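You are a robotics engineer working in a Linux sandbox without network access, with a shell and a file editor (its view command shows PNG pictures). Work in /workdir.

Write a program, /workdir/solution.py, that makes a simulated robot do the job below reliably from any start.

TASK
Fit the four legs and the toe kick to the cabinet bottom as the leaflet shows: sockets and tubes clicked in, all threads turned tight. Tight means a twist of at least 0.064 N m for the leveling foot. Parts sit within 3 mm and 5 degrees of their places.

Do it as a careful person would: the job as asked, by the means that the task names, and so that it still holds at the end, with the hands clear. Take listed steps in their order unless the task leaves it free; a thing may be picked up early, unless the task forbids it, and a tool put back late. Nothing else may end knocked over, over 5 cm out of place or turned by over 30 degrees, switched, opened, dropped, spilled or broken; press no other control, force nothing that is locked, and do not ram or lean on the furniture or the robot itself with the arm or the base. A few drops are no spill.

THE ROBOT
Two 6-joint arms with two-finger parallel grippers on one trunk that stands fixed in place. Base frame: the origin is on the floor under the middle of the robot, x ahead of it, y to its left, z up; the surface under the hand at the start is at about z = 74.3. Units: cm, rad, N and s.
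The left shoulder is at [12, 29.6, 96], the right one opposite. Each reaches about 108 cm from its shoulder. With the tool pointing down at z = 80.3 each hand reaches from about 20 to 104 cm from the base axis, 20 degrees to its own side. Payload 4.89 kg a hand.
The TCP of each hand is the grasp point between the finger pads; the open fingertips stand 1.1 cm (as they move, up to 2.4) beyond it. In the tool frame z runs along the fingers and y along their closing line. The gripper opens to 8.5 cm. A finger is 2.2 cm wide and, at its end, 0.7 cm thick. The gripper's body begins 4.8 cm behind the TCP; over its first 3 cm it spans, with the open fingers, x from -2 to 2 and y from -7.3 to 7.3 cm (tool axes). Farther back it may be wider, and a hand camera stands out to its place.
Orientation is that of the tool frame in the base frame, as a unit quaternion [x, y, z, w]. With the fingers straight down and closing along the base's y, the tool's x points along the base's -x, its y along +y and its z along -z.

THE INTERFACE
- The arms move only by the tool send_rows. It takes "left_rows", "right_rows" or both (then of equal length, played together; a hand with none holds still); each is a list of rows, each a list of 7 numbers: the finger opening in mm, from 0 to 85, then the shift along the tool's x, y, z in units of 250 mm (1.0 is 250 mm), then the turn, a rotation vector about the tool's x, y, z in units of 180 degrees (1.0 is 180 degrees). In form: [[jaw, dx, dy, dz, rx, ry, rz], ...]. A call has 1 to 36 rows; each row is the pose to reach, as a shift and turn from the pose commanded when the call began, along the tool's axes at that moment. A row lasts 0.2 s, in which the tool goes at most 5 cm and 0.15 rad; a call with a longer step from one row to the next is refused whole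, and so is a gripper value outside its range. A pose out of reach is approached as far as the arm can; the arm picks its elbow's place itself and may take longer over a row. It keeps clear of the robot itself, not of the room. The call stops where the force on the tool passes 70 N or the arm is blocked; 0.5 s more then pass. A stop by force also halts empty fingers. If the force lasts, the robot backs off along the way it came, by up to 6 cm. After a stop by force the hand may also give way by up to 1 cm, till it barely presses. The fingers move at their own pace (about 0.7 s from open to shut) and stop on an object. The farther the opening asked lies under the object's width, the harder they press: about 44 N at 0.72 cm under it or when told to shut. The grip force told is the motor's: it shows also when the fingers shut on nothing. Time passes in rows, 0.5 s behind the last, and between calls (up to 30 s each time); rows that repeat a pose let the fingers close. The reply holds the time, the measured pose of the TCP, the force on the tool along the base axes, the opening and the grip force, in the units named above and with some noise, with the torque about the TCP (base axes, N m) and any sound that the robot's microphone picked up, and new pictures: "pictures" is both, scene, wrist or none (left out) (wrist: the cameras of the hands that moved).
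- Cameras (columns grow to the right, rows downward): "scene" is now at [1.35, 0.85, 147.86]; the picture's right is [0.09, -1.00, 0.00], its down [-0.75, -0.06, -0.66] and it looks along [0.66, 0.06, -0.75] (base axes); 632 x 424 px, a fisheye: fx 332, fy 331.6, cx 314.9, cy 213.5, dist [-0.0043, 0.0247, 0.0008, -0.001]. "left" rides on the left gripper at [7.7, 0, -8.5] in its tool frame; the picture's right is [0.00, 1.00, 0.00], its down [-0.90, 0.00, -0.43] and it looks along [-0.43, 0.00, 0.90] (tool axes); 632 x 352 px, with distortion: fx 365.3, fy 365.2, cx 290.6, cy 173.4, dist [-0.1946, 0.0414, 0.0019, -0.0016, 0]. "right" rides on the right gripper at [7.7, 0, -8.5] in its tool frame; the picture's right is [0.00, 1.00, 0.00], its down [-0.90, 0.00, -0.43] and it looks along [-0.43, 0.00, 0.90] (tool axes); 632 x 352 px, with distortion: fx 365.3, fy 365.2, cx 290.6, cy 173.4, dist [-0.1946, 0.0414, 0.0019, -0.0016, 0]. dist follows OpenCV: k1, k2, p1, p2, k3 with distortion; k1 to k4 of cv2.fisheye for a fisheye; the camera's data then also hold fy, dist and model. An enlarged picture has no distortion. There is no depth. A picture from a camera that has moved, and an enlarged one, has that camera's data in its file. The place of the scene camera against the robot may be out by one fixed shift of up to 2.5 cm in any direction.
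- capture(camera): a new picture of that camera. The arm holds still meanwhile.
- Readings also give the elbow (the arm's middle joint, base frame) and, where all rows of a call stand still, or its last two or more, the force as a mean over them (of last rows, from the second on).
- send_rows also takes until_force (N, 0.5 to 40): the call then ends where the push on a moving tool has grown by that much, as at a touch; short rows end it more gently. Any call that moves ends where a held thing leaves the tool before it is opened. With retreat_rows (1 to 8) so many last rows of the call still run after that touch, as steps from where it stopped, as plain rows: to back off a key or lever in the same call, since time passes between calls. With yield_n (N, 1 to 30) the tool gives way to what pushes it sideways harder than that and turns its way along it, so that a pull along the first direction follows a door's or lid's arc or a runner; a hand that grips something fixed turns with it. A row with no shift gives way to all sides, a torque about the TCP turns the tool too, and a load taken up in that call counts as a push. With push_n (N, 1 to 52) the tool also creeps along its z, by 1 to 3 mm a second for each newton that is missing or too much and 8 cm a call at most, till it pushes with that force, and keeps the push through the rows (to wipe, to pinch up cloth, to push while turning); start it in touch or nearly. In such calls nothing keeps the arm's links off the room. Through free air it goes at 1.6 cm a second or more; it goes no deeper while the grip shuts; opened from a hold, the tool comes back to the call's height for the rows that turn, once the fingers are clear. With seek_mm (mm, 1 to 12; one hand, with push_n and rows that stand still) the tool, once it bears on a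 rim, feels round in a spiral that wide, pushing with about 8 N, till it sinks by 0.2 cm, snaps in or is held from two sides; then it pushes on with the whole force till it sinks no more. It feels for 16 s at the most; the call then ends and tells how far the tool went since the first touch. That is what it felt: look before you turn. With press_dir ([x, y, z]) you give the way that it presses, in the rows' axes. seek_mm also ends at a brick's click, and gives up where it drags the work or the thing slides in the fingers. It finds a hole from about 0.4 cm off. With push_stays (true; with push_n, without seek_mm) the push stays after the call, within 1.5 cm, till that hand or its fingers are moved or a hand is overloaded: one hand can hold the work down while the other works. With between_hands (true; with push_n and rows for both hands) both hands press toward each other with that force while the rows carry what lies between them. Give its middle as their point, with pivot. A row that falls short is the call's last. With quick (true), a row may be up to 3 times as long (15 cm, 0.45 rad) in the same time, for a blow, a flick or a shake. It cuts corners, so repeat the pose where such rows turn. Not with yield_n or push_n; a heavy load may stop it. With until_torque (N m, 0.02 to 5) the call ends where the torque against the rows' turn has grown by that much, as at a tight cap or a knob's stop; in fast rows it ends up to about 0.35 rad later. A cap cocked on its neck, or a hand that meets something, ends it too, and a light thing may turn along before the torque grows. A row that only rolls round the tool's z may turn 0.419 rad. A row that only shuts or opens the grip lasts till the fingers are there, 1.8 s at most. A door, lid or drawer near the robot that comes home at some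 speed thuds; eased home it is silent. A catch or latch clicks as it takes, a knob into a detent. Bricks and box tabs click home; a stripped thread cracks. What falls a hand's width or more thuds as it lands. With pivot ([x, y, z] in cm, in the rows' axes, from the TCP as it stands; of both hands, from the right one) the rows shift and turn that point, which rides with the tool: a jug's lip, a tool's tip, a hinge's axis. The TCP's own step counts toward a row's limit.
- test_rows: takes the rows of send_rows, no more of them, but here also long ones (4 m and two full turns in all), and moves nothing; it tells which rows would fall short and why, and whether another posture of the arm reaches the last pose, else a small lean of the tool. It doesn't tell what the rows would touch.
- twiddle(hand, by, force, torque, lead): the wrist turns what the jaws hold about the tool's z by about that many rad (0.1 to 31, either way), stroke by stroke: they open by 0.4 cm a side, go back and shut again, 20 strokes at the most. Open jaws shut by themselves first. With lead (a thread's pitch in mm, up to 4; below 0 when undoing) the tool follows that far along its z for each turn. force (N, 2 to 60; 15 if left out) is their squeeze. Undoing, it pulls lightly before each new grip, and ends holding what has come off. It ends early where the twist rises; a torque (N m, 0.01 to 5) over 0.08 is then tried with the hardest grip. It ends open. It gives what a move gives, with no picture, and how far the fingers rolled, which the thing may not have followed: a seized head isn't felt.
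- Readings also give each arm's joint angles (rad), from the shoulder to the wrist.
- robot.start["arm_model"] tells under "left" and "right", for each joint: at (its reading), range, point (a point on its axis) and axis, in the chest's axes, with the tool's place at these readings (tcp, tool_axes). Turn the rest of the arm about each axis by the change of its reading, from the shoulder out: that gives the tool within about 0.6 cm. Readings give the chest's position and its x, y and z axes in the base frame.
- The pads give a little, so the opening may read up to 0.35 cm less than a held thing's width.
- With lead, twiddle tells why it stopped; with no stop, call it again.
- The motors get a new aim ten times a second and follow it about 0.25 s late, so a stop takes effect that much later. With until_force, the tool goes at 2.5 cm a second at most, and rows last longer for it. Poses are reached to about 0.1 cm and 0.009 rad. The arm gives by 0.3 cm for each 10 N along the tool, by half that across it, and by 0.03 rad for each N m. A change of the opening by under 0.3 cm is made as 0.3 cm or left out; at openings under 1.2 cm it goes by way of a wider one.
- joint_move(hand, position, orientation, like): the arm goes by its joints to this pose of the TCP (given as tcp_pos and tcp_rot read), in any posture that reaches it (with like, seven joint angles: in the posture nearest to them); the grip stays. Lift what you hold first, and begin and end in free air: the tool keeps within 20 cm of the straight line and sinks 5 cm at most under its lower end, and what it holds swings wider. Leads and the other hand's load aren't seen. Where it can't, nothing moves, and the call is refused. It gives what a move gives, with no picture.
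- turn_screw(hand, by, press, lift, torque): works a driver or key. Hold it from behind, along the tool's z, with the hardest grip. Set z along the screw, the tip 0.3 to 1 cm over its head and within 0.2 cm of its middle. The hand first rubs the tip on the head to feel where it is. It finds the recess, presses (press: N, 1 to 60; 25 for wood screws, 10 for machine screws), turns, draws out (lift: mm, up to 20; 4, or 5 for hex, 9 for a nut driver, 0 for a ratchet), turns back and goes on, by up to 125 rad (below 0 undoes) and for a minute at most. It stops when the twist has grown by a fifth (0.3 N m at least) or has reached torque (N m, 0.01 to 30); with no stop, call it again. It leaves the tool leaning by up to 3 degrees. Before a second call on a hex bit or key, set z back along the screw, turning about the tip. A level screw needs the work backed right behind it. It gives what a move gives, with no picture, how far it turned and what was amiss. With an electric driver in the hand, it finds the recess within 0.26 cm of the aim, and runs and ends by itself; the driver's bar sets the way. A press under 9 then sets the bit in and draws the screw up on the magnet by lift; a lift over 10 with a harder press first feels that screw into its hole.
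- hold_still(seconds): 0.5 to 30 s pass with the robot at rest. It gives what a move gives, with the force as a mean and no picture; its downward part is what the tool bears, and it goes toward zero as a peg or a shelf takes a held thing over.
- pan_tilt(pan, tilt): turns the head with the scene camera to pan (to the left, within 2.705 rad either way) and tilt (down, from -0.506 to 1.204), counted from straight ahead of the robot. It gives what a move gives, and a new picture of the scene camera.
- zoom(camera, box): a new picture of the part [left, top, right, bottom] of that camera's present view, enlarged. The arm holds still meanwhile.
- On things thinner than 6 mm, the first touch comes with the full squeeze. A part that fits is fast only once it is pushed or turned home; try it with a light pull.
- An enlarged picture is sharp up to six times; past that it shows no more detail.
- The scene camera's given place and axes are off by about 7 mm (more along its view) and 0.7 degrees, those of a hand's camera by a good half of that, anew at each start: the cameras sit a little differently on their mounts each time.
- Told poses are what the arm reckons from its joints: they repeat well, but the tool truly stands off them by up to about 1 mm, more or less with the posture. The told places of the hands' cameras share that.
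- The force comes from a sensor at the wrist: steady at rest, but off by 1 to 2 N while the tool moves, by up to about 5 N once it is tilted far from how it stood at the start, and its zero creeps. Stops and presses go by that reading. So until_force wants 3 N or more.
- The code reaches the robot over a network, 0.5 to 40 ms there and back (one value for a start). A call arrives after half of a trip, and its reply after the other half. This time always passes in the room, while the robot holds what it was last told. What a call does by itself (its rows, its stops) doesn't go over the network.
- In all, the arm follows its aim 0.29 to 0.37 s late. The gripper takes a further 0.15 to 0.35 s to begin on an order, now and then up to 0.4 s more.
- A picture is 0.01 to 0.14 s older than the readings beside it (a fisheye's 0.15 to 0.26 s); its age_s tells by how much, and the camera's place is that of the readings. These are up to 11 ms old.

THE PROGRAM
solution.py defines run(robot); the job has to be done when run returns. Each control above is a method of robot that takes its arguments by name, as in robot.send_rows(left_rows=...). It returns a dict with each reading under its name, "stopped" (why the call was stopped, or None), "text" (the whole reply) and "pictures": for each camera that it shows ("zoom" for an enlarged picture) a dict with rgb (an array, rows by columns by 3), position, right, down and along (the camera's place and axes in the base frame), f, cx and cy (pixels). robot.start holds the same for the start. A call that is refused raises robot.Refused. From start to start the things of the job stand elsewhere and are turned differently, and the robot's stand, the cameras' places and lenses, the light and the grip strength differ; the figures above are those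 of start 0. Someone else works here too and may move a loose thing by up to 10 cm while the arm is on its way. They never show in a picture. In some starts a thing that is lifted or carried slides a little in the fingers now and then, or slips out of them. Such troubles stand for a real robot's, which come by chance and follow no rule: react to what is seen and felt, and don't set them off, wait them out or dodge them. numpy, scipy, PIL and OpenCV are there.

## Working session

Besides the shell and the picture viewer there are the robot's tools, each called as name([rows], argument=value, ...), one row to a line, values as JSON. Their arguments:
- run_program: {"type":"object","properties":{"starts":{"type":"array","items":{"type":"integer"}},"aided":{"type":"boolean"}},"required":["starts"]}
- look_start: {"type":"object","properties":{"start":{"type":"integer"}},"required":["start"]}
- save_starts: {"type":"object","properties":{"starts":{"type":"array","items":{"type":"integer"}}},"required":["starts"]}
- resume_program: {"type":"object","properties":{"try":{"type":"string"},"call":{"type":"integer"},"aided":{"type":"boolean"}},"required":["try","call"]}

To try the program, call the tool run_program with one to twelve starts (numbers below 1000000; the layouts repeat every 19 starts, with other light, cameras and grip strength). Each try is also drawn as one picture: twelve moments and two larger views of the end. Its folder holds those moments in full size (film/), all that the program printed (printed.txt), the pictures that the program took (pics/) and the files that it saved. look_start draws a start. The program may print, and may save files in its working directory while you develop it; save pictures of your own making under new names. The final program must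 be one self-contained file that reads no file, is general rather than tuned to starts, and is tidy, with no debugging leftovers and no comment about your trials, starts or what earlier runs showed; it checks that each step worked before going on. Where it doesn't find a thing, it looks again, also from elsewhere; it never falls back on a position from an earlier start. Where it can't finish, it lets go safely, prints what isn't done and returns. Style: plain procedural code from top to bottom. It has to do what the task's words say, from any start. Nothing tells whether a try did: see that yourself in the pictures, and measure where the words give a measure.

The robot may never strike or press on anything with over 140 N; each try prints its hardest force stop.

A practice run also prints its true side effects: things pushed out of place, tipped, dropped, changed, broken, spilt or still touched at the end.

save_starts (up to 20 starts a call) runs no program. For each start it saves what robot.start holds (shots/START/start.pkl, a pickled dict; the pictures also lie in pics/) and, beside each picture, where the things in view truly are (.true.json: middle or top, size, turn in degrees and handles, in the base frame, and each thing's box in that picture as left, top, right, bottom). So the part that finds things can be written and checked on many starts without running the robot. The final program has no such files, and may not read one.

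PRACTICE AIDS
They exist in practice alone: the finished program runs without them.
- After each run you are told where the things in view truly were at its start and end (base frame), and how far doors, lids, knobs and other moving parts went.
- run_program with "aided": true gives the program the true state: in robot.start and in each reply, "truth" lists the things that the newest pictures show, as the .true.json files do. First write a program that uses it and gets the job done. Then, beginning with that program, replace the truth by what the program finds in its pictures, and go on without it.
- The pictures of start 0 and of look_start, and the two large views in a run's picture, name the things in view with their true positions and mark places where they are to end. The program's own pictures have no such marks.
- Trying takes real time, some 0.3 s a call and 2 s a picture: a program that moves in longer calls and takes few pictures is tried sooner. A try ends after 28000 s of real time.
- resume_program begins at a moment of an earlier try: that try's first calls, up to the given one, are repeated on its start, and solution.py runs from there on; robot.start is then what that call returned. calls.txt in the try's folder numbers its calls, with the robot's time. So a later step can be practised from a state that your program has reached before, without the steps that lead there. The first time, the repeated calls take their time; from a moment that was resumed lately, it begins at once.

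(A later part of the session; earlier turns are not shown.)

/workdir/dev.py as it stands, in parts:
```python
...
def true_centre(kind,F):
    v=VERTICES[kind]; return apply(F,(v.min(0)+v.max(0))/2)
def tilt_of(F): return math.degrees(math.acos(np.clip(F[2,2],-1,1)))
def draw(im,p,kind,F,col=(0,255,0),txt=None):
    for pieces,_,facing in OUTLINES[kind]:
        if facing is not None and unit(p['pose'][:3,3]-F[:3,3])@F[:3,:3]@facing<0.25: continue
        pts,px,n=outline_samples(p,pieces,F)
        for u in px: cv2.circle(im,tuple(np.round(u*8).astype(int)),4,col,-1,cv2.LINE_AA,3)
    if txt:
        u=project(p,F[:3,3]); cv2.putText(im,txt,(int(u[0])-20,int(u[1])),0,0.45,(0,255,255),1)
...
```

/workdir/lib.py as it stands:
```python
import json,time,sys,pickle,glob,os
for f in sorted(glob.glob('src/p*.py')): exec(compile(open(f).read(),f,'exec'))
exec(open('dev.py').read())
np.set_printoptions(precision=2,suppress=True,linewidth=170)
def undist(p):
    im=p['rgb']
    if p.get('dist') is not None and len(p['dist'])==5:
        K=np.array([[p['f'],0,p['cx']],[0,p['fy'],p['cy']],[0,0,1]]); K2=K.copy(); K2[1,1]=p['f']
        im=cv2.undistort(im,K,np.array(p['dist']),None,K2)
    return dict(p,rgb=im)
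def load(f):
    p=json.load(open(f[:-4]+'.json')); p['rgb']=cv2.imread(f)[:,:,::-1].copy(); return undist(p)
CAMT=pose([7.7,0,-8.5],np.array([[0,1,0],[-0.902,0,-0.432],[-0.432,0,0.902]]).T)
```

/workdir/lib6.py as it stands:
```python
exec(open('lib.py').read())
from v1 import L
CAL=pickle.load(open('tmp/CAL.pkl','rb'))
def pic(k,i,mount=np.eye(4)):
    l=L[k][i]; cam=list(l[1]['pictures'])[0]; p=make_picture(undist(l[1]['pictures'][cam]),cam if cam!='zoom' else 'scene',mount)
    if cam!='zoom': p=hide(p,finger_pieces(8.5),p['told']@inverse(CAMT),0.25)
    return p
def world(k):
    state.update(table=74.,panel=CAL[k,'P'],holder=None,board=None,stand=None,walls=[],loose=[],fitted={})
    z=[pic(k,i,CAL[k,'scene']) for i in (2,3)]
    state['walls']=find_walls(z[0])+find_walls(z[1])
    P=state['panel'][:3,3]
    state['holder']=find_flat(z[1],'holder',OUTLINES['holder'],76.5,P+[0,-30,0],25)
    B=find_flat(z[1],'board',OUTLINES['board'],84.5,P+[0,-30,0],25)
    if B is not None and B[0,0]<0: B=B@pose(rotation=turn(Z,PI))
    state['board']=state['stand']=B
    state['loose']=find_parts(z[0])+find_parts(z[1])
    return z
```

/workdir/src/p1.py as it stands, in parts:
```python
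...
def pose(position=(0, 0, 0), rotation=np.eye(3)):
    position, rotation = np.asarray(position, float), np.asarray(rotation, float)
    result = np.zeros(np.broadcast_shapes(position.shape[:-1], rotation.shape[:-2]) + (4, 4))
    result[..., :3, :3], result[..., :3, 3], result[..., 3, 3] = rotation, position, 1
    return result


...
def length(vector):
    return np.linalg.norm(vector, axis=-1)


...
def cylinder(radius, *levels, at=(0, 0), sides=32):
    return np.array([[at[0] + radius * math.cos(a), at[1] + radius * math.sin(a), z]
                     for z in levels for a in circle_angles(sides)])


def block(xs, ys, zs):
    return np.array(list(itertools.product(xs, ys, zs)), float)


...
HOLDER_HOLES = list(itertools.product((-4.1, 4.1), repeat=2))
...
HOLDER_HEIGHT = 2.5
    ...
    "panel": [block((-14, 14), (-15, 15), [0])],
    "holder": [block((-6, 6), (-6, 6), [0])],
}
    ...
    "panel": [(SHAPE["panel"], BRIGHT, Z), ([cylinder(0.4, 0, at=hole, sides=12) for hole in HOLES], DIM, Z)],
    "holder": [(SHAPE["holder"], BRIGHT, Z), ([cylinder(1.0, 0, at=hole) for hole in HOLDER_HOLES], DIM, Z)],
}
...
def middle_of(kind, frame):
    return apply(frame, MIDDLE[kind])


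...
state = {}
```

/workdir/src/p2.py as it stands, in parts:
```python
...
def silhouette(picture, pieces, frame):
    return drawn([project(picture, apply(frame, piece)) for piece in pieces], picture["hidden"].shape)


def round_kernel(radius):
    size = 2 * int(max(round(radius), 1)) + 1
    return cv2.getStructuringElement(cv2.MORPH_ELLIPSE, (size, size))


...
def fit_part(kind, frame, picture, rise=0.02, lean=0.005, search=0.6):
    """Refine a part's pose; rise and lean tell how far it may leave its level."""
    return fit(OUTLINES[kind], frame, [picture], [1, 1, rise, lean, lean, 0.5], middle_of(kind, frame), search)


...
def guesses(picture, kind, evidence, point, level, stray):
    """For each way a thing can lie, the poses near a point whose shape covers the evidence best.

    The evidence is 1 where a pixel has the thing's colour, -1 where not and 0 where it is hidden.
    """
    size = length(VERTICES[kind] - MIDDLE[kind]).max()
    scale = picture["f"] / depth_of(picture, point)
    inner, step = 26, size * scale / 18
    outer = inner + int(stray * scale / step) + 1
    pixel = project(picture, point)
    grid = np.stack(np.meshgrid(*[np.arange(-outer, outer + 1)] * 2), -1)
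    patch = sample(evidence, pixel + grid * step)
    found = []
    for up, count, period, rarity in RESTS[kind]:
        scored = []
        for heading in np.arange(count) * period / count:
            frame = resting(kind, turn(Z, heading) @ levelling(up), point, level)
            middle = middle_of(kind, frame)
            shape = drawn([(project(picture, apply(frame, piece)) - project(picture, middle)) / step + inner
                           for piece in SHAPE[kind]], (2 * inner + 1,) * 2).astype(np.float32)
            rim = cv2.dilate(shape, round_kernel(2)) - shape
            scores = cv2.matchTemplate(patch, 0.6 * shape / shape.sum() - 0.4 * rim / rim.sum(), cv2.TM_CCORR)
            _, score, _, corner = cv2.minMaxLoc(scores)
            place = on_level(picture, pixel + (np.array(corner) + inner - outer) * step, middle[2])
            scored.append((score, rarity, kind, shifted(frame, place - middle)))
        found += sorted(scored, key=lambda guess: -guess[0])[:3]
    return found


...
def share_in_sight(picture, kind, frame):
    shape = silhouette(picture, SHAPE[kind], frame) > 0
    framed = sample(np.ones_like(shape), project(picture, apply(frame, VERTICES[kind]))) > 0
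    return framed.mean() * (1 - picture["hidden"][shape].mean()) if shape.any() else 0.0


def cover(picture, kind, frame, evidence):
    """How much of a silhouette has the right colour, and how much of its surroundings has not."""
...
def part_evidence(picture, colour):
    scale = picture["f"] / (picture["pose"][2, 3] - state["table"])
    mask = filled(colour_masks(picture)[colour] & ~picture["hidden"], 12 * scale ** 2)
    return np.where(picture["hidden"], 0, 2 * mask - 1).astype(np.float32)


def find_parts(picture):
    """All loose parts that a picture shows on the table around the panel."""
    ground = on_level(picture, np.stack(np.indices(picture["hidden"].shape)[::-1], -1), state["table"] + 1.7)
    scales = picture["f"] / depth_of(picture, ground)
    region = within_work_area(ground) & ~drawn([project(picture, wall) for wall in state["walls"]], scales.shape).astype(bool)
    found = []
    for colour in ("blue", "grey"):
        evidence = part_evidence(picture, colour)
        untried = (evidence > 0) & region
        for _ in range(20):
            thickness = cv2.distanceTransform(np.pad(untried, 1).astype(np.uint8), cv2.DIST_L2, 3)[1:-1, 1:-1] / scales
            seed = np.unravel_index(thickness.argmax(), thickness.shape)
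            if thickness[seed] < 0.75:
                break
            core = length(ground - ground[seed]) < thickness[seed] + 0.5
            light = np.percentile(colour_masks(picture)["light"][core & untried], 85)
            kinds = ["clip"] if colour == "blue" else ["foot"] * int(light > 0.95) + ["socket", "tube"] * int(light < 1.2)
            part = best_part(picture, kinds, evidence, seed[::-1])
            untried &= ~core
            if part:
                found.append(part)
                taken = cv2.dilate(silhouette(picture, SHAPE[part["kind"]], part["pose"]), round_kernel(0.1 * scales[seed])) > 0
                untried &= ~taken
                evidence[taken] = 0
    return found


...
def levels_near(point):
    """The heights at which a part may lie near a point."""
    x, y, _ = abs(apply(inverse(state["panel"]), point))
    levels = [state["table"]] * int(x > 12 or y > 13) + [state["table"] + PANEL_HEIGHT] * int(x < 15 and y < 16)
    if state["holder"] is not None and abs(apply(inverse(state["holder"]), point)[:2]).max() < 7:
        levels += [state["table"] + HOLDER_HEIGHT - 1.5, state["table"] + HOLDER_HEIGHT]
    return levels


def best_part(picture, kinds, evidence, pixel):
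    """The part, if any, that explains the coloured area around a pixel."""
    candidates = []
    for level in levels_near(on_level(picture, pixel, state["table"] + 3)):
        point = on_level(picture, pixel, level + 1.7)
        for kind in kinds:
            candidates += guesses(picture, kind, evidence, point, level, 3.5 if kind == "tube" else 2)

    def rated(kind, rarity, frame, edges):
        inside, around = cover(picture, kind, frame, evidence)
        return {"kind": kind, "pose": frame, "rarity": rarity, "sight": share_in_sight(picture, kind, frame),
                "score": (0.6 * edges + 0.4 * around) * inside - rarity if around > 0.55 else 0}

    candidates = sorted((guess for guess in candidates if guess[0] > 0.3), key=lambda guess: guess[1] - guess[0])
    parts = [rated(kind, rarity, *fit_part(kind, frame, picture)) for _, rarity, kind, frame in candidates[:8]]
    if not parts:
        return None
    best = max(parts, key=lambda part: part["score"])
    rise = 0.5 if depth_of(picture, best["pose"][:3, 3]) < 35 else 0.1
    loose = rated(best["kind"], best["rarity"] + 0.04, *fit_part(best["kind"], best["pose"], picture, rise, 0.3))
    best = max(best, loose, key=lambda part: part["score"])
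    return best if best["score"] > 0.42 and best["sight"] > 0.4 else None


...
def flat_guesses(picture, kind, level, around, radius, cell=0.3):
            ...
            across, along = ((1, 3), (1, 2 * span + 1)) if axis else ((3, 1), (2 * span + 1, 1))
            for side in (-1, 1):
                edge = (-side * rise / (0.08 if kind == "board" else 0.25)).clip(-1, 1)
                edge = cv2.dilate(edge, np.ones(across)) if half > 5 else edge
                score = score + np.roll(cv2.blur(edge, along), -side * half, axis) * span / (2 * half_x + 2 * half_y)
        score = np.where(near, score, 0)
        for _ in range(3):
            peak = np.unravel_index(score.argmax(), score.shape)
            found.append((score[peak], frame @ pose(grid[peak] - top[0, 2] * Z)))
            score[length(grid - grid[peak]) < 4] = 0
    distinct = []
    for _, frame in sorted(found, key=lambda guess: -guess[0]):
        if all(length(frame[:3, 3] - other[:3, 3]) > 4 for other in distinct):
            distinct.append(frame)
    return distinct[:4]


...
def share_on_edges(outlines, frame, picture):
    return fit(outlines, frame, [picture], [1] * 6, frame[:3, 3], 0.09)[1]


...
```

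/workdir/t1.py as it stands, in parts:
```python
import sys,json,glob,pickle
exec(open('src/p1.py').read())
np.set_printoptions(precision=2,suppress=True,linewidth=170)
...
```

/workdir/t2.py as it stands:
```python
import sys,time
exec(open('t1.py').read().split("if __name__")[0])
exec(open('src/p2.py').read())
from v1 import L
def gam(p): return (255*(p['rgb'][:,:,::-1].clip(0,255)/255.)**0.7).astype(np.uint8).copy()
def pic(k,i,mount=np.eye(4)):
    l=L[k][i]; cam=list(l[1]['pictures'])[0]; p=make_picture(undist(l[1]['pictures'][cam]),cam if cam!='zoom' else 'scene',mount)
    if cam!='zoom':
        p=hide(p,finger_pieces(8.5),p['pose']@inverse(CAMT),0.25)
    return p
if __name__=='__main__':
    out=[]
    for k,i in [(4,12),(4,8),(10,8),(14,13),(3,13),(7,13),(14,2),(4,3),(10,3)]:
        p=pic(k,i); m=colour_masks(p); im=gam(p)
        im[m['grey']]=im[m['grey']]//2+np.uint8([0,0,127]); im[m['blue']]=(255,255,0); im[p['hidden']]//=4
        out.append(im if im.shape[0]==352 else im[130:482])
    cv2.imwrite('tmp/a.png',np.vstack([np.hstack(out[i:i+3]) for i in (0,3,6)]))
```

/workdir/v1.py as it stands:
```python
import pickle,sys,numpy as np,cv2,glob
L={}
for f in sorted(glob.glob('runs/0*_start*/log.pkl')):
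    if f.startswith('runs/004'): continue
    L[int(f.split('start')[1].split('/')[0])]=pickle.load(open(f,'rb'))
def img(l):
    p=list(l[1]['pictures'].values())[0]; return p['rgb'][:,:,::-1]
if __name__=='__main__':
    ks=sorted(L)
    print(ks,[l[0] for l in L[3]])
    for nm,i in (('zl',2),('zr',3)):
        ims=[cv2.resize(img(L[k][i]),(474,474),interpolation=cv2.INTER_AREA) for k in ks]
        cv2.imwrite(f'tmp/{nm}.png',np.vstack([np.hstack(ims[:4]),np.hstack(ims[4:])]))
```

View /workdir/tmp/a.png

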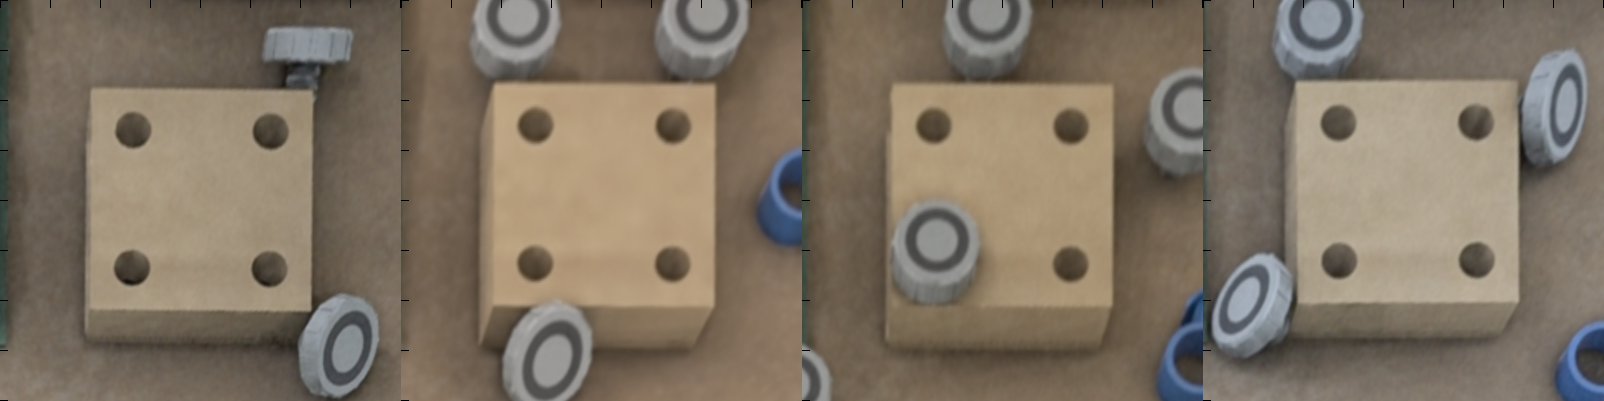

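```bash
cd /workdir && python3 - <<'EOF'
s=open('src/p1.py').read()
s=s.replace('"holder": [block((-6, 6), (-6, 6), [0])]','"holder": [block((-6.65, 6.65), (-6.65, 6.65), (-HOLDER_HEIGHT, 0))]')
s=s.replace('cylinder(1.0, 0, at=hole) for hole in HOLDER_HOLES','cylinder(1.07, 0, at=hole) for hole in HOLDER_HOLES')
open('src/p1.py','w').write(s)
s=open('src/p2.py').read()
s=s.replace("found.append((score[peak], frame @ pose(grid[peak] - top[0, 2] * Z)))","found.append((score[peak], frame @ pose(grid[peak] - top[:, 2].max() * Z)))")
s=s.replace(".max() < 7:\n        levels",".max() < 7.5:\n        levels")
open('src/p2.py','w').write(s)
EOF
cat > t6.py <<'EOF'
exec(open('lib6.py').read())
ims=[]
for k in sorted(L):
    t0=time.time(); z=world(k); P=state['panel'][:3,3]
    print('start',k,'%.1fs'%(time.time()-t0),'holder',state['holder'] is not None and state['holder'][:3,3]-P,'board',state['board'] is not None and state['board'][:3,3]-P)
    allT=[t for l in L[k] for t in l[1]['truth']]; s=''
    for f in state['loose']:
        c=true_centre(f['kind'],f['pose']); t=min([t for t in allT if NAMES.get(t['name'])==f['kind']],key=lambda t:length(c-t['centre']))
        e=length(c-t['centre']); dt=tilt_of(f['pose'])-t['tilt']
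        s+=' %s%.2f'%(f['kind'][0],f['score'])+('' if e<0.7 and abs(dt)<10 else '(e%.1f t%.0f/%d)'%(e,tilt_of(f['pose']),t['tilt']))
    print('  ',s)
    im=gam(z[1])
    for f in state['loose']: draw(im,z[1],f['kind'],f['pose'],txt='%.2f'%f['score'])
    if state['holder'] is not None: draw(im,z[1],'holder',state['holder'],(0,0,255))
    ims.append(im[150:560])
cv2.imwrite('tmp/a.png',np.vstack([np.hstack(ims[i:i+2]) for i in (0,2,4)]))
EOF
python3 t6.py
```

```text
start 3 7.0s holder [ -7.95 -27.54   0.4 ] board [  8.98 -32.56  -1.6 ]
    s0.90 s0.88 s0.86 s0.90 t0.69 t0.61 t0.59 t0.73 t0.46(e12.7 t90/90) c0.95 c0.94 f0.95 f0.94 f0.79 f0.47(e8.6 t90/0) f0.72 f0.53(e17.2 t90/0) f0.66(e11.1 t90/0)
start 4 6.0s holder [ -7.56 -27.61   0.4 ] board [  9.37 -32.51  -1.6 ]
    s0.84 s0.90 s0.84 s0.80 t0.77 t0.74 t0.81 t0.72 c0.91 c0.69 f0.86 f0.98 f0.95(e1.3 t90/0) f0.97(e1.2 t90/0) f0.48(e22.4 t90/90)
start 6 6.9s holder [ -7.62 -27.67   0.4 ] board [  9.25 -32.57  -1.6 ]
    s0.90 s0.93 s0.93 s0.81 f0.46(e83.0 t90/0) f0.48(e83.3 t90/0) t0.87 t0.74 t0.78 f0.44(e83.6 t90/0) t0.64 f0.44(e85.0 t90/0) f0.49(e87.3 t90/0) f0.45(e88.4 t90/0) c0.92 f0.93 f0.53(e12.6 t90/0) f0.92 f0.89
start 7 8.9s holder [ -7.84 -27.61   0.41] board [  8.91 -32.58  -1.59]
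    s0.90 s0.90 s0.95 s0.82 f0.47(e80.5 t90/49) f0.44(e79.8 t90/49) f0.47(e82.3 t90/49) t0.83(e0.8 t93/90) t0.88 t0.81 f0.45(e85.8 t90/49) t0.62 f0.43(e90.5 t90/49) f0.49(e87.8 t90/49) f0.43(e92.8 t90/49) c0.85 c0.94 f0.92 f0.93 f0.84(e1.6 t80/0) s0.48(e57.7 t0/0) f0.54(e14.7 t90/90) f0.92 f0.54(e26.9 t90/0)
start 9 10.5s holder [ -7.65 -27.48   0.4 ] board [  9.17 -32.43  -1.6 ]
    s0.82 s0.86 s0.88 s0.76 f0.46(e43.1 t81/0) t0.79 f0.43(e76.0 t90/0) f0.48(e79.9 t90/0) f0.46(e82.2 t90/0) t0.75 t0.66 t0.58 f0.44(e93.3 t90/0) c0.87 c0.85 f0.90 f0.98(e1.4 t90/0) f0.98 f0.89
start 10 7.3s holder [ -7.19 -27.83   0.4 ] board [  9.77 -32.4   -1.61]
    s0.80 s0.91 s0.75 s0.89 f0.42(e83.4 t90/0) t0.70 f0.47(e81.8 t90/0) t0.63 t0.58 t0.64 f0.44(e81.7 t90/0) f0.42(e87.8 t90/0) f0.49(e85.4 t90/0) c0.88 f0.92(e1.0 t80/0) f0.92(e1.0 t90/0) f0.82(e1.1 t82/0) f0.63 f0.46(e9.2 t90/0)
start 14 7.1s holder [ -7.47 -27.75   0.4 ] board [  9.53 -32.46  -1.6 ]
    s0.92 s0.87 s0.88 s0.84 t0.70 t0.65 f0.43(e81.2 t90/49) f0.47(e83.8 t90/0) t0.70 f0.43(e86.0 t90/0) t0.58 c0.87 c0.95 f0.85 f0.89 f0.86
start 15 5.9s holder [ -7.34 -27.81   0.4 ] board [  9.7  -32.64  -1.6 ]
    s0.88 s0.88 s0.88 s0.89 t0.79 t0.77 t0.79 t0.66 c0.90 c0.95 f0.93 f0.88(e1.0 t90/0) f0.94 f0.89(e1.0 t90/0)
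```

View /workdir/tmp/a.png

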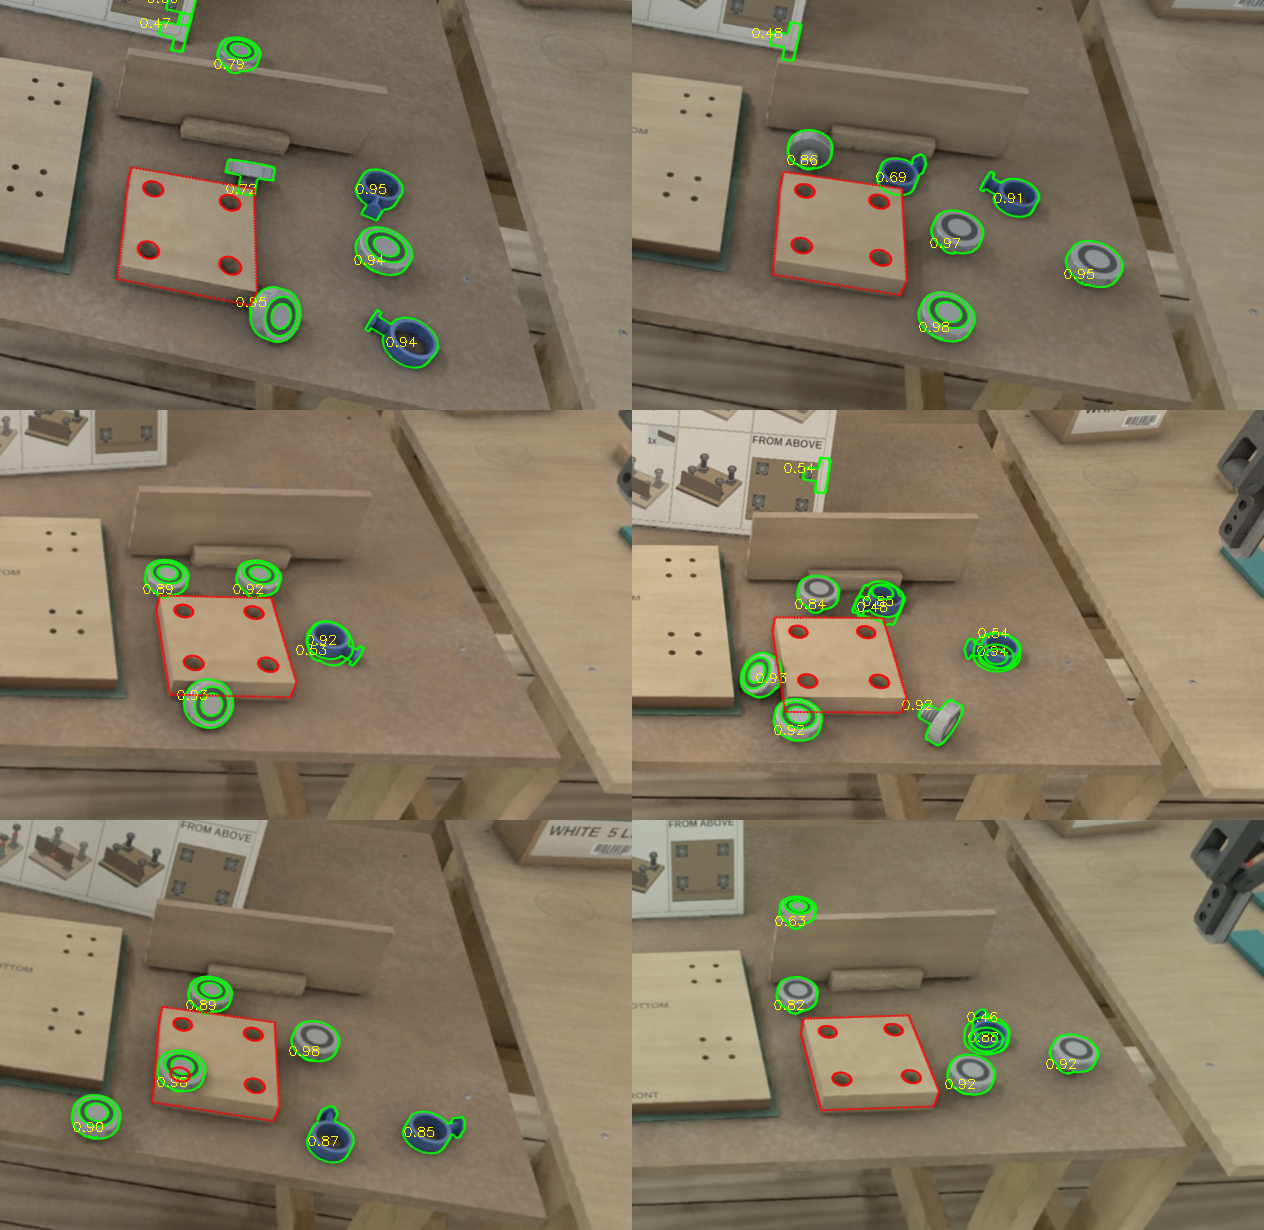

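```bash
cd /workdir && python3 - <<'EOF'
s=open('src/p2.py').read()
s=s.replace('''    def rated(kind, rarity, frame, edges):
        inside, around = cover(picture, kind, frame, evidence)
        return {"kind": kind, "pose": frame, "rarity": rarity, "sight": share_in_sight(picture, kind, frame),
                "score": (0.6 * edges + 0.4 * around) * inside - rarity if around > 0.55 else 0}
''','''    def rated(kind, rarity, frame, edges):
        inside, around = cover(picture, kind, frame, evidence)
        markings = share_on_edges(OUTLINES[kind][1:], frame, picture)
        score = (0.6 * edges + 0.4 * around) * inside + 0.25 * max(markings - 0.5, 0) - rarity
        return {"kind": kind, "pose": frame, "rarity": rarity, "sight": share_in_sight(picture, kind, frame),
                "score": score if around > 0.55 else 0}
''')
s=s.replace('''    found = []
    for colour in ("blue", "grey"):
        evidence = part_evidence(picture, colour)
        untried = (evidence > 0) & region
''','''    found, taken = [], np.zeros(scales.shape, bool)
    for colour in ("blue", "grey"):
        evidence = part_evidence(picture, colour) * ~taken
        untried = (evidence > 0) & region
''')
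s=s.replace("                taken = cv2.dilate(silhouette(picture, SHAPE[part[\"kind\"]], part[\"pose\"]), round_kernel(0.1 * scales[seed])) > 0",
"                taken |= cv2.dilate(silhouette(picture, SHAPE[part[\"kind\"]], part[\"pose\"]), round_kernel(0.1 * scales[seed])) > 0")
s=s.replace('best["score"] > 0.42','best["score"] > 0.5')
open('src/p2.py','w').write(s)
EOF
python3 t6.py | grep -v ^start; cat e4.py e5.py e6.py | cut -c1-200
```

```text
    s1.01 s1.00 s0.99 s1.00 t0.69 t0.61 t0.59 t0.73 c0.95 c0.94 f1.08 f1.07 f0.92 f0.72 f0.53(e17.2 t90/0) f0.66(e11.0 t90/0)
    s0.97 s1.01 s0.97 s0.92 t0.77 t0.74 t0.81 t0.72 c0.91 c0.69 f0.86 f1.10 f0.95(e1.3 t90/0) f0.97(e1.2 t90/0)
    s0.99 s1.05 s1.06 s0.90 t0.87 t0.74 t0.78 t0.64 c0.92 f1.06 f1.04 f1.01
    s1.01 s1.02 s1.08 s0.94 t0.83(e0.8 t93/90) t0.88 t0.81 t0.62 c0.85 c0.94 f1.04 f1.06 f0.84(e1.6 t80/0) f0.92 f0.54(e26.9 t90/0)
    s0.94 s0.99 s1.00 s0.84 t0.79 t0.75 t0.66 t0.58 c0.87 c0.85 f1.02 f0.98(e1.4 t90/0) f1.11 f1.02
    s0.92 s1.02 s0.87 s1.02 t0.70 t0.63 t0.58 t0.64 c0.88 f0.92(e1.0 t80/0) f0.92(e1.0 t90/0) f0.82(e1.1 t82/0) f0.75
    s1.04 s0.98 s0.99 s0.97 t0.70 t0.65 t0.70 t0.58 c0.87 c0.95 f0.97 f1.02 f0.98
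    s1.00 s1.00 s1.01 s1.01 t0.79 t0.77 t0.79 t0.66 c0.90 c0.95 f1.06 f0.88(e1.0 t90/0) f1.07 f0.89(e1.0 t90/0)
def run(robot):
    begin(robot)
    h='left'
    for p,goal,head,off,al in [([68.8,47.8],[70.7,-3.8],-0.6,[0,0],0.9),([45.4,38.7],[56.3,-3.8],-1.3,[0.15,0.15],0.9),([79.7,45.3],[70.7,15.8],-0.3,[0.1,0],0.9),([78.8,34.5],[56.3,15.8],-1.0,[0,0],0.
        travel(h,up(tcp(h),96-tcp(h)[2,3]))
        travel(h,pose([p[0]-3,p[1],96],tool_rot()),jaw=60)
        t=near('leg tube',p,h); print(brief(t))
        d=math.radians(t['yaw']); s=np.array([math.cos(d),math.sin(d),0])
        R=tool_rot(d+math.pi,-(math.pi/2-al))
        c=np.array(t['centre'])-s*1.5   # grip point on the axis
        G=pose(c-R[:,2]*1.15,R); print('q',joints(h,G))
        if joints(h,G) is None or abs(joints(h,G)[6])>3.0: print('skip'); continue
        H=np.linalg.inv(G)@np.r_[np.array(t['centre'])+s*4.3,1]
        travel(h,up(G,15)); move(h,up(G,4)); move(h,G,step=1,until_force=8); show(h,'down'); grip(h,0); show(h,'gripped')
        move(h,up(G,15)); call('capture',camera=h); print(brief(near('leg tube',p)),tcp(h)[:3,3])
        R=tool_rot(head,al)
        G=pose(np.array([goal[0]+off[0],goal[1]+off[1],79.2])-R@H[:3],R); print('q',joints(h,G))
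        travel(h,up(G,12)); move(h,up(G,2));  call('capture',camera=h); print(brief(near('leg tube',goal)))
        call('zoom',camera='scene',box=[330,130,520,320])
        exact(h,G); show(h,'above')
        dn=[float(v) for v in R.T@[0,0,-1]]
        rel(h,[0,0,-3],n=15,until_force=5); show(h,'touch')
        if off[0]>0:
            still(h,3,push_n=10,seek_mm=4,press_dir=dn); show(h,'seek')
        for f in (10,20,30,40,50):
            r=still(h,5,push_n=f,press_dir=dn); show(h,f'push {f}')
            if 'heard' in r['text']: break
        rel(h,[0,0,0.3]); show(h,'eased')
        grip(h,60); rel(h,-R[:,2]*6,n=3); rel(h,[0,0,3]); print(brief(near('leg tube',goal,h)))
def run(robot):
    begin(robot)
    h='left'
    G=pose([78.8,34.5,76.55],tool_rot(0)); travel(h,up(G,6)); move(h,G); grip(h,0); move(h,up(G,5))
    G=pose([66,40,76.6],tool_rot(-1.57)); travel(h,up(G,5)); move(h,G); grip(h,60); move(h,up(G,14))
    p=[66,40]; goal=[56.3,15.8]; al=0.9
    t=near('leg tube',p,h); print(brief(t))
    d=-1.57; s=np.array([math.cos(d),math.sin(d),0])
    R=tool_rot(d+math.pi,-(math.pi/2-al))
    c=np.array(t['centre'])-s*1.5
    G=pose(c-R[:,2]*1.15,R)
    H=np.linalg.inv(G)@np.r_[np.array(t['centre'])+s*4.3,1]
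    travel(h,up(G,10)); move(h,G); grip(h,0); move(h,up(G,15))
    R=tool_rot(-1.0,al)
    G=pose(np.array([goal[0],goal[1],79.2])-R@H[:3],R)
    travel(h,up(G,12)); move(h,G)
    dn=[float(v) for v in R.T@[0,0,-1]]
    still(h,3,push_n=42,seek_mm=4,press_dir=dn); show(h,'seek')
    rel(h,[0,0,0.3]); grip(h,60); rel(h,-R[:,2]*6,n=3); rel(h,[0,0,8],n=2)
    travel(h,pose([45,50,100],tool_rot()))
    h='right'
    for p,goal,off in [([42.3,-31],[56.35,-3.8],0),([63.4,-44.8],[56.3,15.8],0.15)]:
        travel(h,pose([p[0]-3,p[1],92],tool_rot()),jaw=65)
        t=near('toe kick clip',p,h); print(brief(t))
        d=math.radians(t['yaw']-90); c=np.array(t['centre'])-0.8*np.array([math.cos(d),math.sin(d),0])
        G=pose([c[0],c[1],76.5],tool_rot(d+math.pi))
        travel(h,up(G,8)); move(h,G); grip(h,0); show(h,'gripped'); move(h,up(G,17)); call('capture',camera=h)
        G=pose([goal[0]+off,goal[1],88.5],tool_rot())
        travel(h,up(G,5)); call('capture',camera=h); print(brief(near('toe kick clip',goal)),tcp(h)[:3,3])
        exact(h,G); show(h,'above')
        rel(h,[0,0,-3],n=6,until_force=4); show(h,'touch')
        if S['r']['stopped']: still(h,3,push_n=10,seek_mm=4); show(h,'seek')
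        rel(h,[0,0,-8],n=16,until_force=8); show(h,'down'); call('capture',camera=h); print(brief(near('toe kick clip',goal)))
        if off==0: still(h,5,push_n=15); show(h,'push')
        rel(h,[0,0,0],w=[0,0,0.1],n=2); show(h,'turn'); rel(h,[0,0,0],w=[0,0,-0.1],n=2)
        grip(h,65); rel(h,[0,0,14],n=4); print(brief(near('toe kick clip',goal,h)))
    for p,goal,off in [([43,-20.2],[56.35,-3.8],0)]:
        travel(h,pose([p[0]-3,p[1],92],tool_rot()),jaw=70)
        t=near('leveling foot',p,h); print(brief(t))
        G=pose([*t['centre'][:2],78.2],tool_rot(0))
        travel(h,up(G,8)); move(h,G); grip(h,0); show(h,'gripped'); move(h,up(G,17)); call('capture',camera=h)
        G=pose([goal[0]+off,goal[1],90.2],tool_rot())
        travel(h,up(G,5)); call('capture',camera=h); print(brief(near('leveling foot',goal)),tcp(h)[:3,3])
        exact(h,G); show(h,'above')
        rel(h,[0,0,-3],n=12,until_force=4); show(h,'touch')
        for i in range(4):
            rows=[[0,0,0,0,0,0,0.25*k/math.pi] for k in range(1,7)]
            call('send_rows',right_rows=rows,push_n=5,until_torque=0.15); show(h,'turn'); print(S['r']['right_joint angles'][6])
            if S['r']['stopped']: break
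            grip(h,62); call('send_rows',right_rows=[[62,0,0,0,0,0,-0.375*k/math.pi] for k in range(1,5)]); grip(h,0)
            print(brief(near('leveling foot',goal,h)))
def run(robot):
    begin(robot)
    h='right'; S['jaw'][h]=0; S['n']=300
    goal=[56.3,-3.7]
    def tw(**kw):
        t0=S['r']['time_s']; call('twiddle',hand=h,**kw); show(h,f'twiddle {kw} dt {S["r"]["time_s"]-t0:.0f} q {S["r"]["right_joint angles"][6]}'); S['jaw'][h]=S['r'][h+'_width']*10
        print('   ',brief(near('leveling foot',goal,h)))
    tw(by=25,torque=0.075,lead=4)
    tw(by=3,torque=0.1,lead=4)
    tw(by=3,torque=0.13,lead=4)
    grip(h,70); rel(h,[0,0,6],n=2); S['n']=60
    # press tube 4
    G=pose([56.2,16,88.5],tool_rot()); travel(h,up(G,5),jaw=16); move(h,G)
    for f in (15,25,35,45):
        r=still(h,4,push_n=f); show(h,f'press {f}')
        if 'heard' in r['text']: break
    move(h,up(G,1),jaw=65)
    # clip tests
    G=pose([56.2,16,81.2],tool_rot()); move(h,G); grip(h,0); show(h,'clip gripped')
    def turn(tag):
        rel(h,[0,0,0],w=[0,0,0.1],n=2); show(h,tag+' turn'); print('   ',brief(near('toe kick clip',[55,16],h))); rel(h,[0,0,0],w=[0,0,-0.1],n=2)
    turn('free')
    for f in (5,15,30):
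        still(h,4,push_n=f); show(h,f'push {f}'); move(h,tcp(h)); rel(h,[0,0,f*0.03]); show(h,'eased'); turn(f'after {f}')
        rel(h,[0,0,0.4],n=2); show(h,'pull'); rel(h,[0,0,-0.4],n=2)
    grip(h,65); rel(h,[0,0,14],n=4)
    S['n']=300
    for p,goal,tilt in [([45.7,-44.3],[70.7,-3.6],0),([65.7,-26],[70.6,16],0.07)]:
        travel(h,pose([p[0]-3,p[1],95],tool_rot()),jaw=70)
        t=near('leveling foot',p,h)
        G=pose([*t['centre'][:2],77.6],tool_rot(0 if not tilt else 0.0))
        travel(h,up(G,15)); move(h,G); grip(h,0); move(h,up(G,17))
        G=pose([goal[0],goal[1],89.4],tool_rot())
        travel(h,up(G,5)); move(h,G)
        still(h,3,push_n=6,seek_mm=3); show(h,'seek')
        if tilt:
            call('send_rows',right_rows=[[0,0,0,0,0,0,0.3*k/math.pi] for k in range(1,5)],push_n=4); show(h,'started')
            grip(h,62); z=tcp(h)[2,3]; R=tool_rot(0.6,tilt); move(h,pose(np.array([goal[0],goal[1],z-0.8])-R[:,2]*0.8,R))
        tw(by=25,torque=0.1,lead=4)
        tw(by=25,torque=0.1,lead=4)
        if not tilt:
            grip(h,0); 
            for k in range(8):
                call('send_rows',right_rows=[[0,0,0,0,0,0,0.05/math.pi]]*3); show(h,'own')
                if 'heard' in S['r']['text']: break
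        grip(h,70); rel(h,[0,0,6],n=2)
    S['n']=60
    G=pose([70.9,-26.5,84],tool_rot(1.5708)); travel(h,up(G,12),jaw=40); move(h,G); grip(h,0); show(h,'board'); 
    move(h,up(G,6),step=1); show(h,'lifted'); call('capture',camera=h); print(brief(near('toe kick board',[70,-26])))
    move(h,up(G,9)); move(h,pose([51.6,-26.5,93],G[:3,:3])); 
    G=pose([56.25-4.63,6.15,85.6],tool_rot(1.5708+0.005))
    move(h,up(G,7)); exact(h,up(G,3.5)); call('capture',camera=h); print(brief(near('toe kick board',[70,-26])),tcp(h)[:3,3]); call('zoom',camera='scene',box=[290,130,480,320])
    rel(h,[0,0,-4],n=10,until_force=5); show(h,'down')
    for f in (10,20): still(h,4,push_n=f); show(h,f'push {f}')
    call('capture',camera=h); print(brief(near('toe kick board',[70,-26])))
    rel(h,[0,0,0.6]); rel(h,[0,0,0.3],n=2); show(h,'pull'); rel(h,[0,0,-0.4],n=2)
    grip(h,40); rel(h,[0,0,12],n=3); call('zoom',camera='scene',box=[290,130,480,320])
```

```bash
cd /workdir && python3 - <<'EOF'
s=open('src/p2.py').read()
s=s.replace('''        found += sorted(scored, key=lambda guess: -guess[0])[:3]
    return found
''','''        scored.sort(key=lambda guess: -guess[0])
        found += [(score - rarity - 0.06 * rank, *rest) for rank, (score, *rest) in enumerate(scored[:3])]
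    return found
''')
s=s.replace('''    candidates = sorted((guess for guess in candidates if guess[0] > 0.3), key=lambda guess: guess[1] - guess[0])
''','''    candidates = sorted((guess for guess in candidates if guess[0] > 0.2), key=lambda guess: -guess[0])
''')
open('src/p2.py','w').write(s)
EOF
cat > t7.py <<'EOF'
exec(open('lib6.py').read())
k=4; z=world(k)[1]
f=[f for f in state['loose'] if f['kind']=='foot'][2]
ev=part_evidence(z,'grey'); c=middle_of('foot',f['pose'])
for g in sorted(guesses(z,'foot',ev,np.array([c[0],c[1],75.7]),74.,2),key=lambda g:-g[0]):
    F,e=fit_part('foot',g[3],z)
    print('%.2f'%g[0],round(tilt_of(g[3])),round(e,2),np.round(cover(z,'foot',F,ev),2),round(share_on_edges(OUTLINES['foot'][1:],F,z),2))
EOF
python3 t7.py; python3 t6.py | grep -v ^start
```

```text
0.85 49 0.35 [0.96 0.95] 0.3
0.79 25 0.4 [0.96 0.95] 0.3
0.79 49 0.38 [0.95 0.95] 0.2
0.75 90 0.52 [1.   0.93] 0.1
0.75 0 0.98 [1.   0.91] 1.0
0.72 25 0.41 [0.97 0.94] 0.33
0.71 49 0.31 [0.95 0.95] 0.21
0.69 90 0.95 [1.   0.94] 0.0
0.66 25 0.41 [0.95 0.97] 0.36
0.60 90 0.95 [1.   0.94] 0.0
0.56 180 0.46 [1.  0.8] 0.0
    s1.01 s1.00 s0.99 s1.00 t0.69 t0.61 t0.59 t0.73 c0.95 c0.94 f1.08 f1.07 f0.92 f0.72 f0.53(e17.2 t88/0) f0.66(e11.0 t90/0)
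    s0.97 s1.01 s0.97 s0.92 t0.77 t0.74 t0.81 t0.72 c0.91 c0.69 f0.65(e2.0 t90/90) f1.10 f1.08 f1.09
    s0.99 s1.05 s1.06 s0.90 t0.87 t0.74 t0.78 t0.64 c0.92 f1.06 f1.04 f1.01
    s1.01 s1.02 s1.08 s0.94 t0.83(e0.8 t93/90) t0.88 t0.81 t0.62 c0.85 c0.94 f1.04 f1.06 f1.06 f0.92 f0.54(e26.9 t90/0)
    s0.94 s0.99 s1.00 s0.84 t0.79 t0.75 t0.66 t0.58 c0.87 c0.85 f1.02 f1.09 f1.11 f1.02
    s0.92 s1.02 s0.87 s1.02 t0.70 t0.63 t0.58 t0.64 c0.88 f1.07 f1.03 f1.02 f0.75
    s1.04 s0.98 s0.99 s0.97 t0.70 t0.65 t0.70 t0.58 c0.87 c0.95 f0.97 f1.02 f0.98
    s1.00 s1.00 s1.01 s1.01 t0.79 t0.77 t0.79 t0.66 c0.90 c0.95 f1.06 f1.02 f1.07 f1.05
```

```bash
cd /workdir && sed -i 's/for _, rarity, kind, frame in candidates\[:8\]/for _, rarity, kind, frame in candidates[:16]/' src/p2.py && cat t3.py | cut -c1-220; cat runs/008_start2/pics/428_right.json; grep -n "push\|eased\|seek\|twiddle" runs/008_start2/printed.txt | cut -c1-330 | head -24
```

```text
exec(open('t2.py').read().split("if __name__=='__main__':\n    out")[0])
CAL={}
for k in sorted(L):
    P=[t for l in L[k] for t in l[1]['truth'] if 'panel' in t['name']][0]['centre']
    p=pic(k,2); t0=time.time()
    ps=pic(k,1)
    F=find_flat(ps,'panel',76.1,[70,5],30); t1=time.time()
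    print(k,'scene',F[:3,3]-[P[0],P[1],76.1],'%.3f %.1fs'%(yaw_of(F),t1-t0))
    F[2,3]=76.1; F=fit_flat('panel',F,[ps],0.9)[0]
    for h,ii in (('left',(4,5,6)),('right',(9,10,11))):
        m,G=calibrate([pic(k,i) for i in ii],F,[5,5,2,0.1],[0.4]*3+[0.012]*3)
        print('   ',h,(G[:3,3]-[P[0],P[1],76.1]).round(2),'%.4f'%yaw_of(G),m[:3,3],rotation_vector(m[:3,:3])*100)
        m,G=calibrate([pic(k,i) for i in ii],F,[5,5,0.01,0.1],[0.4]*3+[0.012]*3)
        CAL[k,h]=m; CAL[k,'P']=G
    m,G=calibrate([ps],G,[0.01,0.01,0.01,1e-4],[2]*3+[0.015]*3); CAL[k,'scene']=m
    print('    scene',m[:3,3],rotation_vector(m[:3,:3])*100)
pickle.dump(CAL,open('tmp/CAL.pkl','wb'))
{"position": [70.9, -34.16, 98.38], "right": [-1.0, 0.0004, -0.0027], "down": [-0.0008, 0.9026, 0.4306], "along": [0.0026, 0.4306, -0.9026], "f": 365.3, "cx": 290.6, "cy": 173.4, "fy": 365.2, "dist": [-0.1946, 0.0414, 0.0019, -0.0016, 0], "model": "radial", "age_s": 0.02}1:twiddle {'by': 25, 'torque': 0.075, 'lead': 4} dt 78 q 0.003 [56.31, -3.64, 87.74] F [-0.1, 0.0, 0.0] T [0.02, 0.0, 0.0] w 7.46 ['fingers rolled: 16.092', 'strokes: 8', 'stopped: the twist at the wrist rose to the torque asked for']
3:twiddle {'by': 3, 'torque': 0.1, 'lead': 4} dt 14 q 0.077 [56.31, -3.65, 87.78] F [0.3, 0.1, 0.6] T [0.02, 0.04, -0.01] w 7.46 ['fingers rolled: 0.017', 'strokes: 2', 'stopped: the twist at the wrist rose to the torque asked for']
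5:twiddle {'by': 3, 'torque': 0.13, 'lead': 4} dt 14 q 0.194 [56.32, -3.65, 87.8] F [0.4, 0.3, 0.9] T [-0.01, 0.04, -0.01] w 7.46 ['fingers rolled: 0.017', 'strokes: 2', 'stopped: the twist at the wrist rose to the torque asked for']
12:push 5 [56.27, 15.92, 81.23] F [-0.3, -0.4, 4.4] T [-0.06, 0.1, 0.0] w 4.3 []
13:eased [56.26, 15.92, 81.23] F [0.4, 0.2, 3.1] T [-0.06, 0.11, 0.0] w 4.3 []
17:push 15 [56.27, 15.92, 81.24] F [-3.0, -3.1, 14.7] T [-0.05, 0.11, 0.0] w 4.3 []
18:eased [56.27, 15.92, 81.24] F [-1.3, -1.5, 6.4] T [0.03, 0.07, 0.0] w 4.3 []
22:push 30 [56.3, 15.97, 81.22] F [-6.2, -6.6, 30.6] T [-0.16, 0.26, -0.01] w 4.3 []
23:eased [56.29, 15.97, 81.22] F [-0.1, -1.4, 11.9] T [-0.09, 0.09, -0.01] w 4.3 []
27:seek [70.66, -3.98, 88.59] F [1.4, 0.2, 0.7] T [-0.04, 0.16, -0.02] w 5.08 ['the right tool went since the first touch: [-0.08, -0.32, 0.0]', 'stopped in row 3 (right hand): it sank and bears again, or is held from two sides;  is now the measured one']
28:twiddle {'by': 25, 'torque': 0.1, 'lead': 4} dt 70 q 2.616 [70.58, -4.03, 87.6] F [0.3, -0.1, 0.2] T [0.04, 0.05, 0.0] w 7.38 ['fingers rolled: 17.977', 'strokes: 7']
30:twiddle {'by': 25, 'torque': 0.1, 'lead': 4} dt 38 q -0.611 [70.46, -3.94, 87.41] F [0.2, 0.5, 0.1] T [-0.04, 0.05, 0.0] w 7.38 ['fingers rolled: 4.032', 'strokes: 4', 'stopped: the twist at the wrist rose to the torque asked for']
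40:seek [70.72, 15.42, 88.59] F [-0.6, -0.4, 1.3] T [0.01, -0.04, 0.01] w 5.04 ['the right tool went since the first touch: [0.16, -0.6, -0.58]', 'stopped in row 3 (right hand): it sank and bears again, or is held from two sides;  is now the measured one']
42:twiddle {'by': 25, 'torque': 0.1, 'lead': 4} dt 64 q 2.595 [70.65, 15.61, 87.71] F [0.0, -0.2, -0.5] T [0.05, 0.02, 0.0] w 7.35 ['fingers rolled: 15.184', 'strokes: 6']
44:twiddle {'by': 25, 'torque': 0.1, 'lead': 4} dt 43 q 1.037 [70.57, 15.48, 87.36] F [0.2, 0.3, 0.1] T [-0.03, 0.04, 0.0] w 7.38 ['fingers rolled: 5.306', 'strokes: 4', 'stopped: the twist at the wrist rose to the torque asked for']
51:push 10 [51.59, 6.17, 89.4] F [-6.5, 2.3, 8.1] T [-0.26, 0.3, -0.5] w 1.19 []
52:push 20 [51.56, 6.21, 89.4] F [-8.0, 0.6, 16.4] T [-0.26, 0.34, -0.51] w 1.19 []
```

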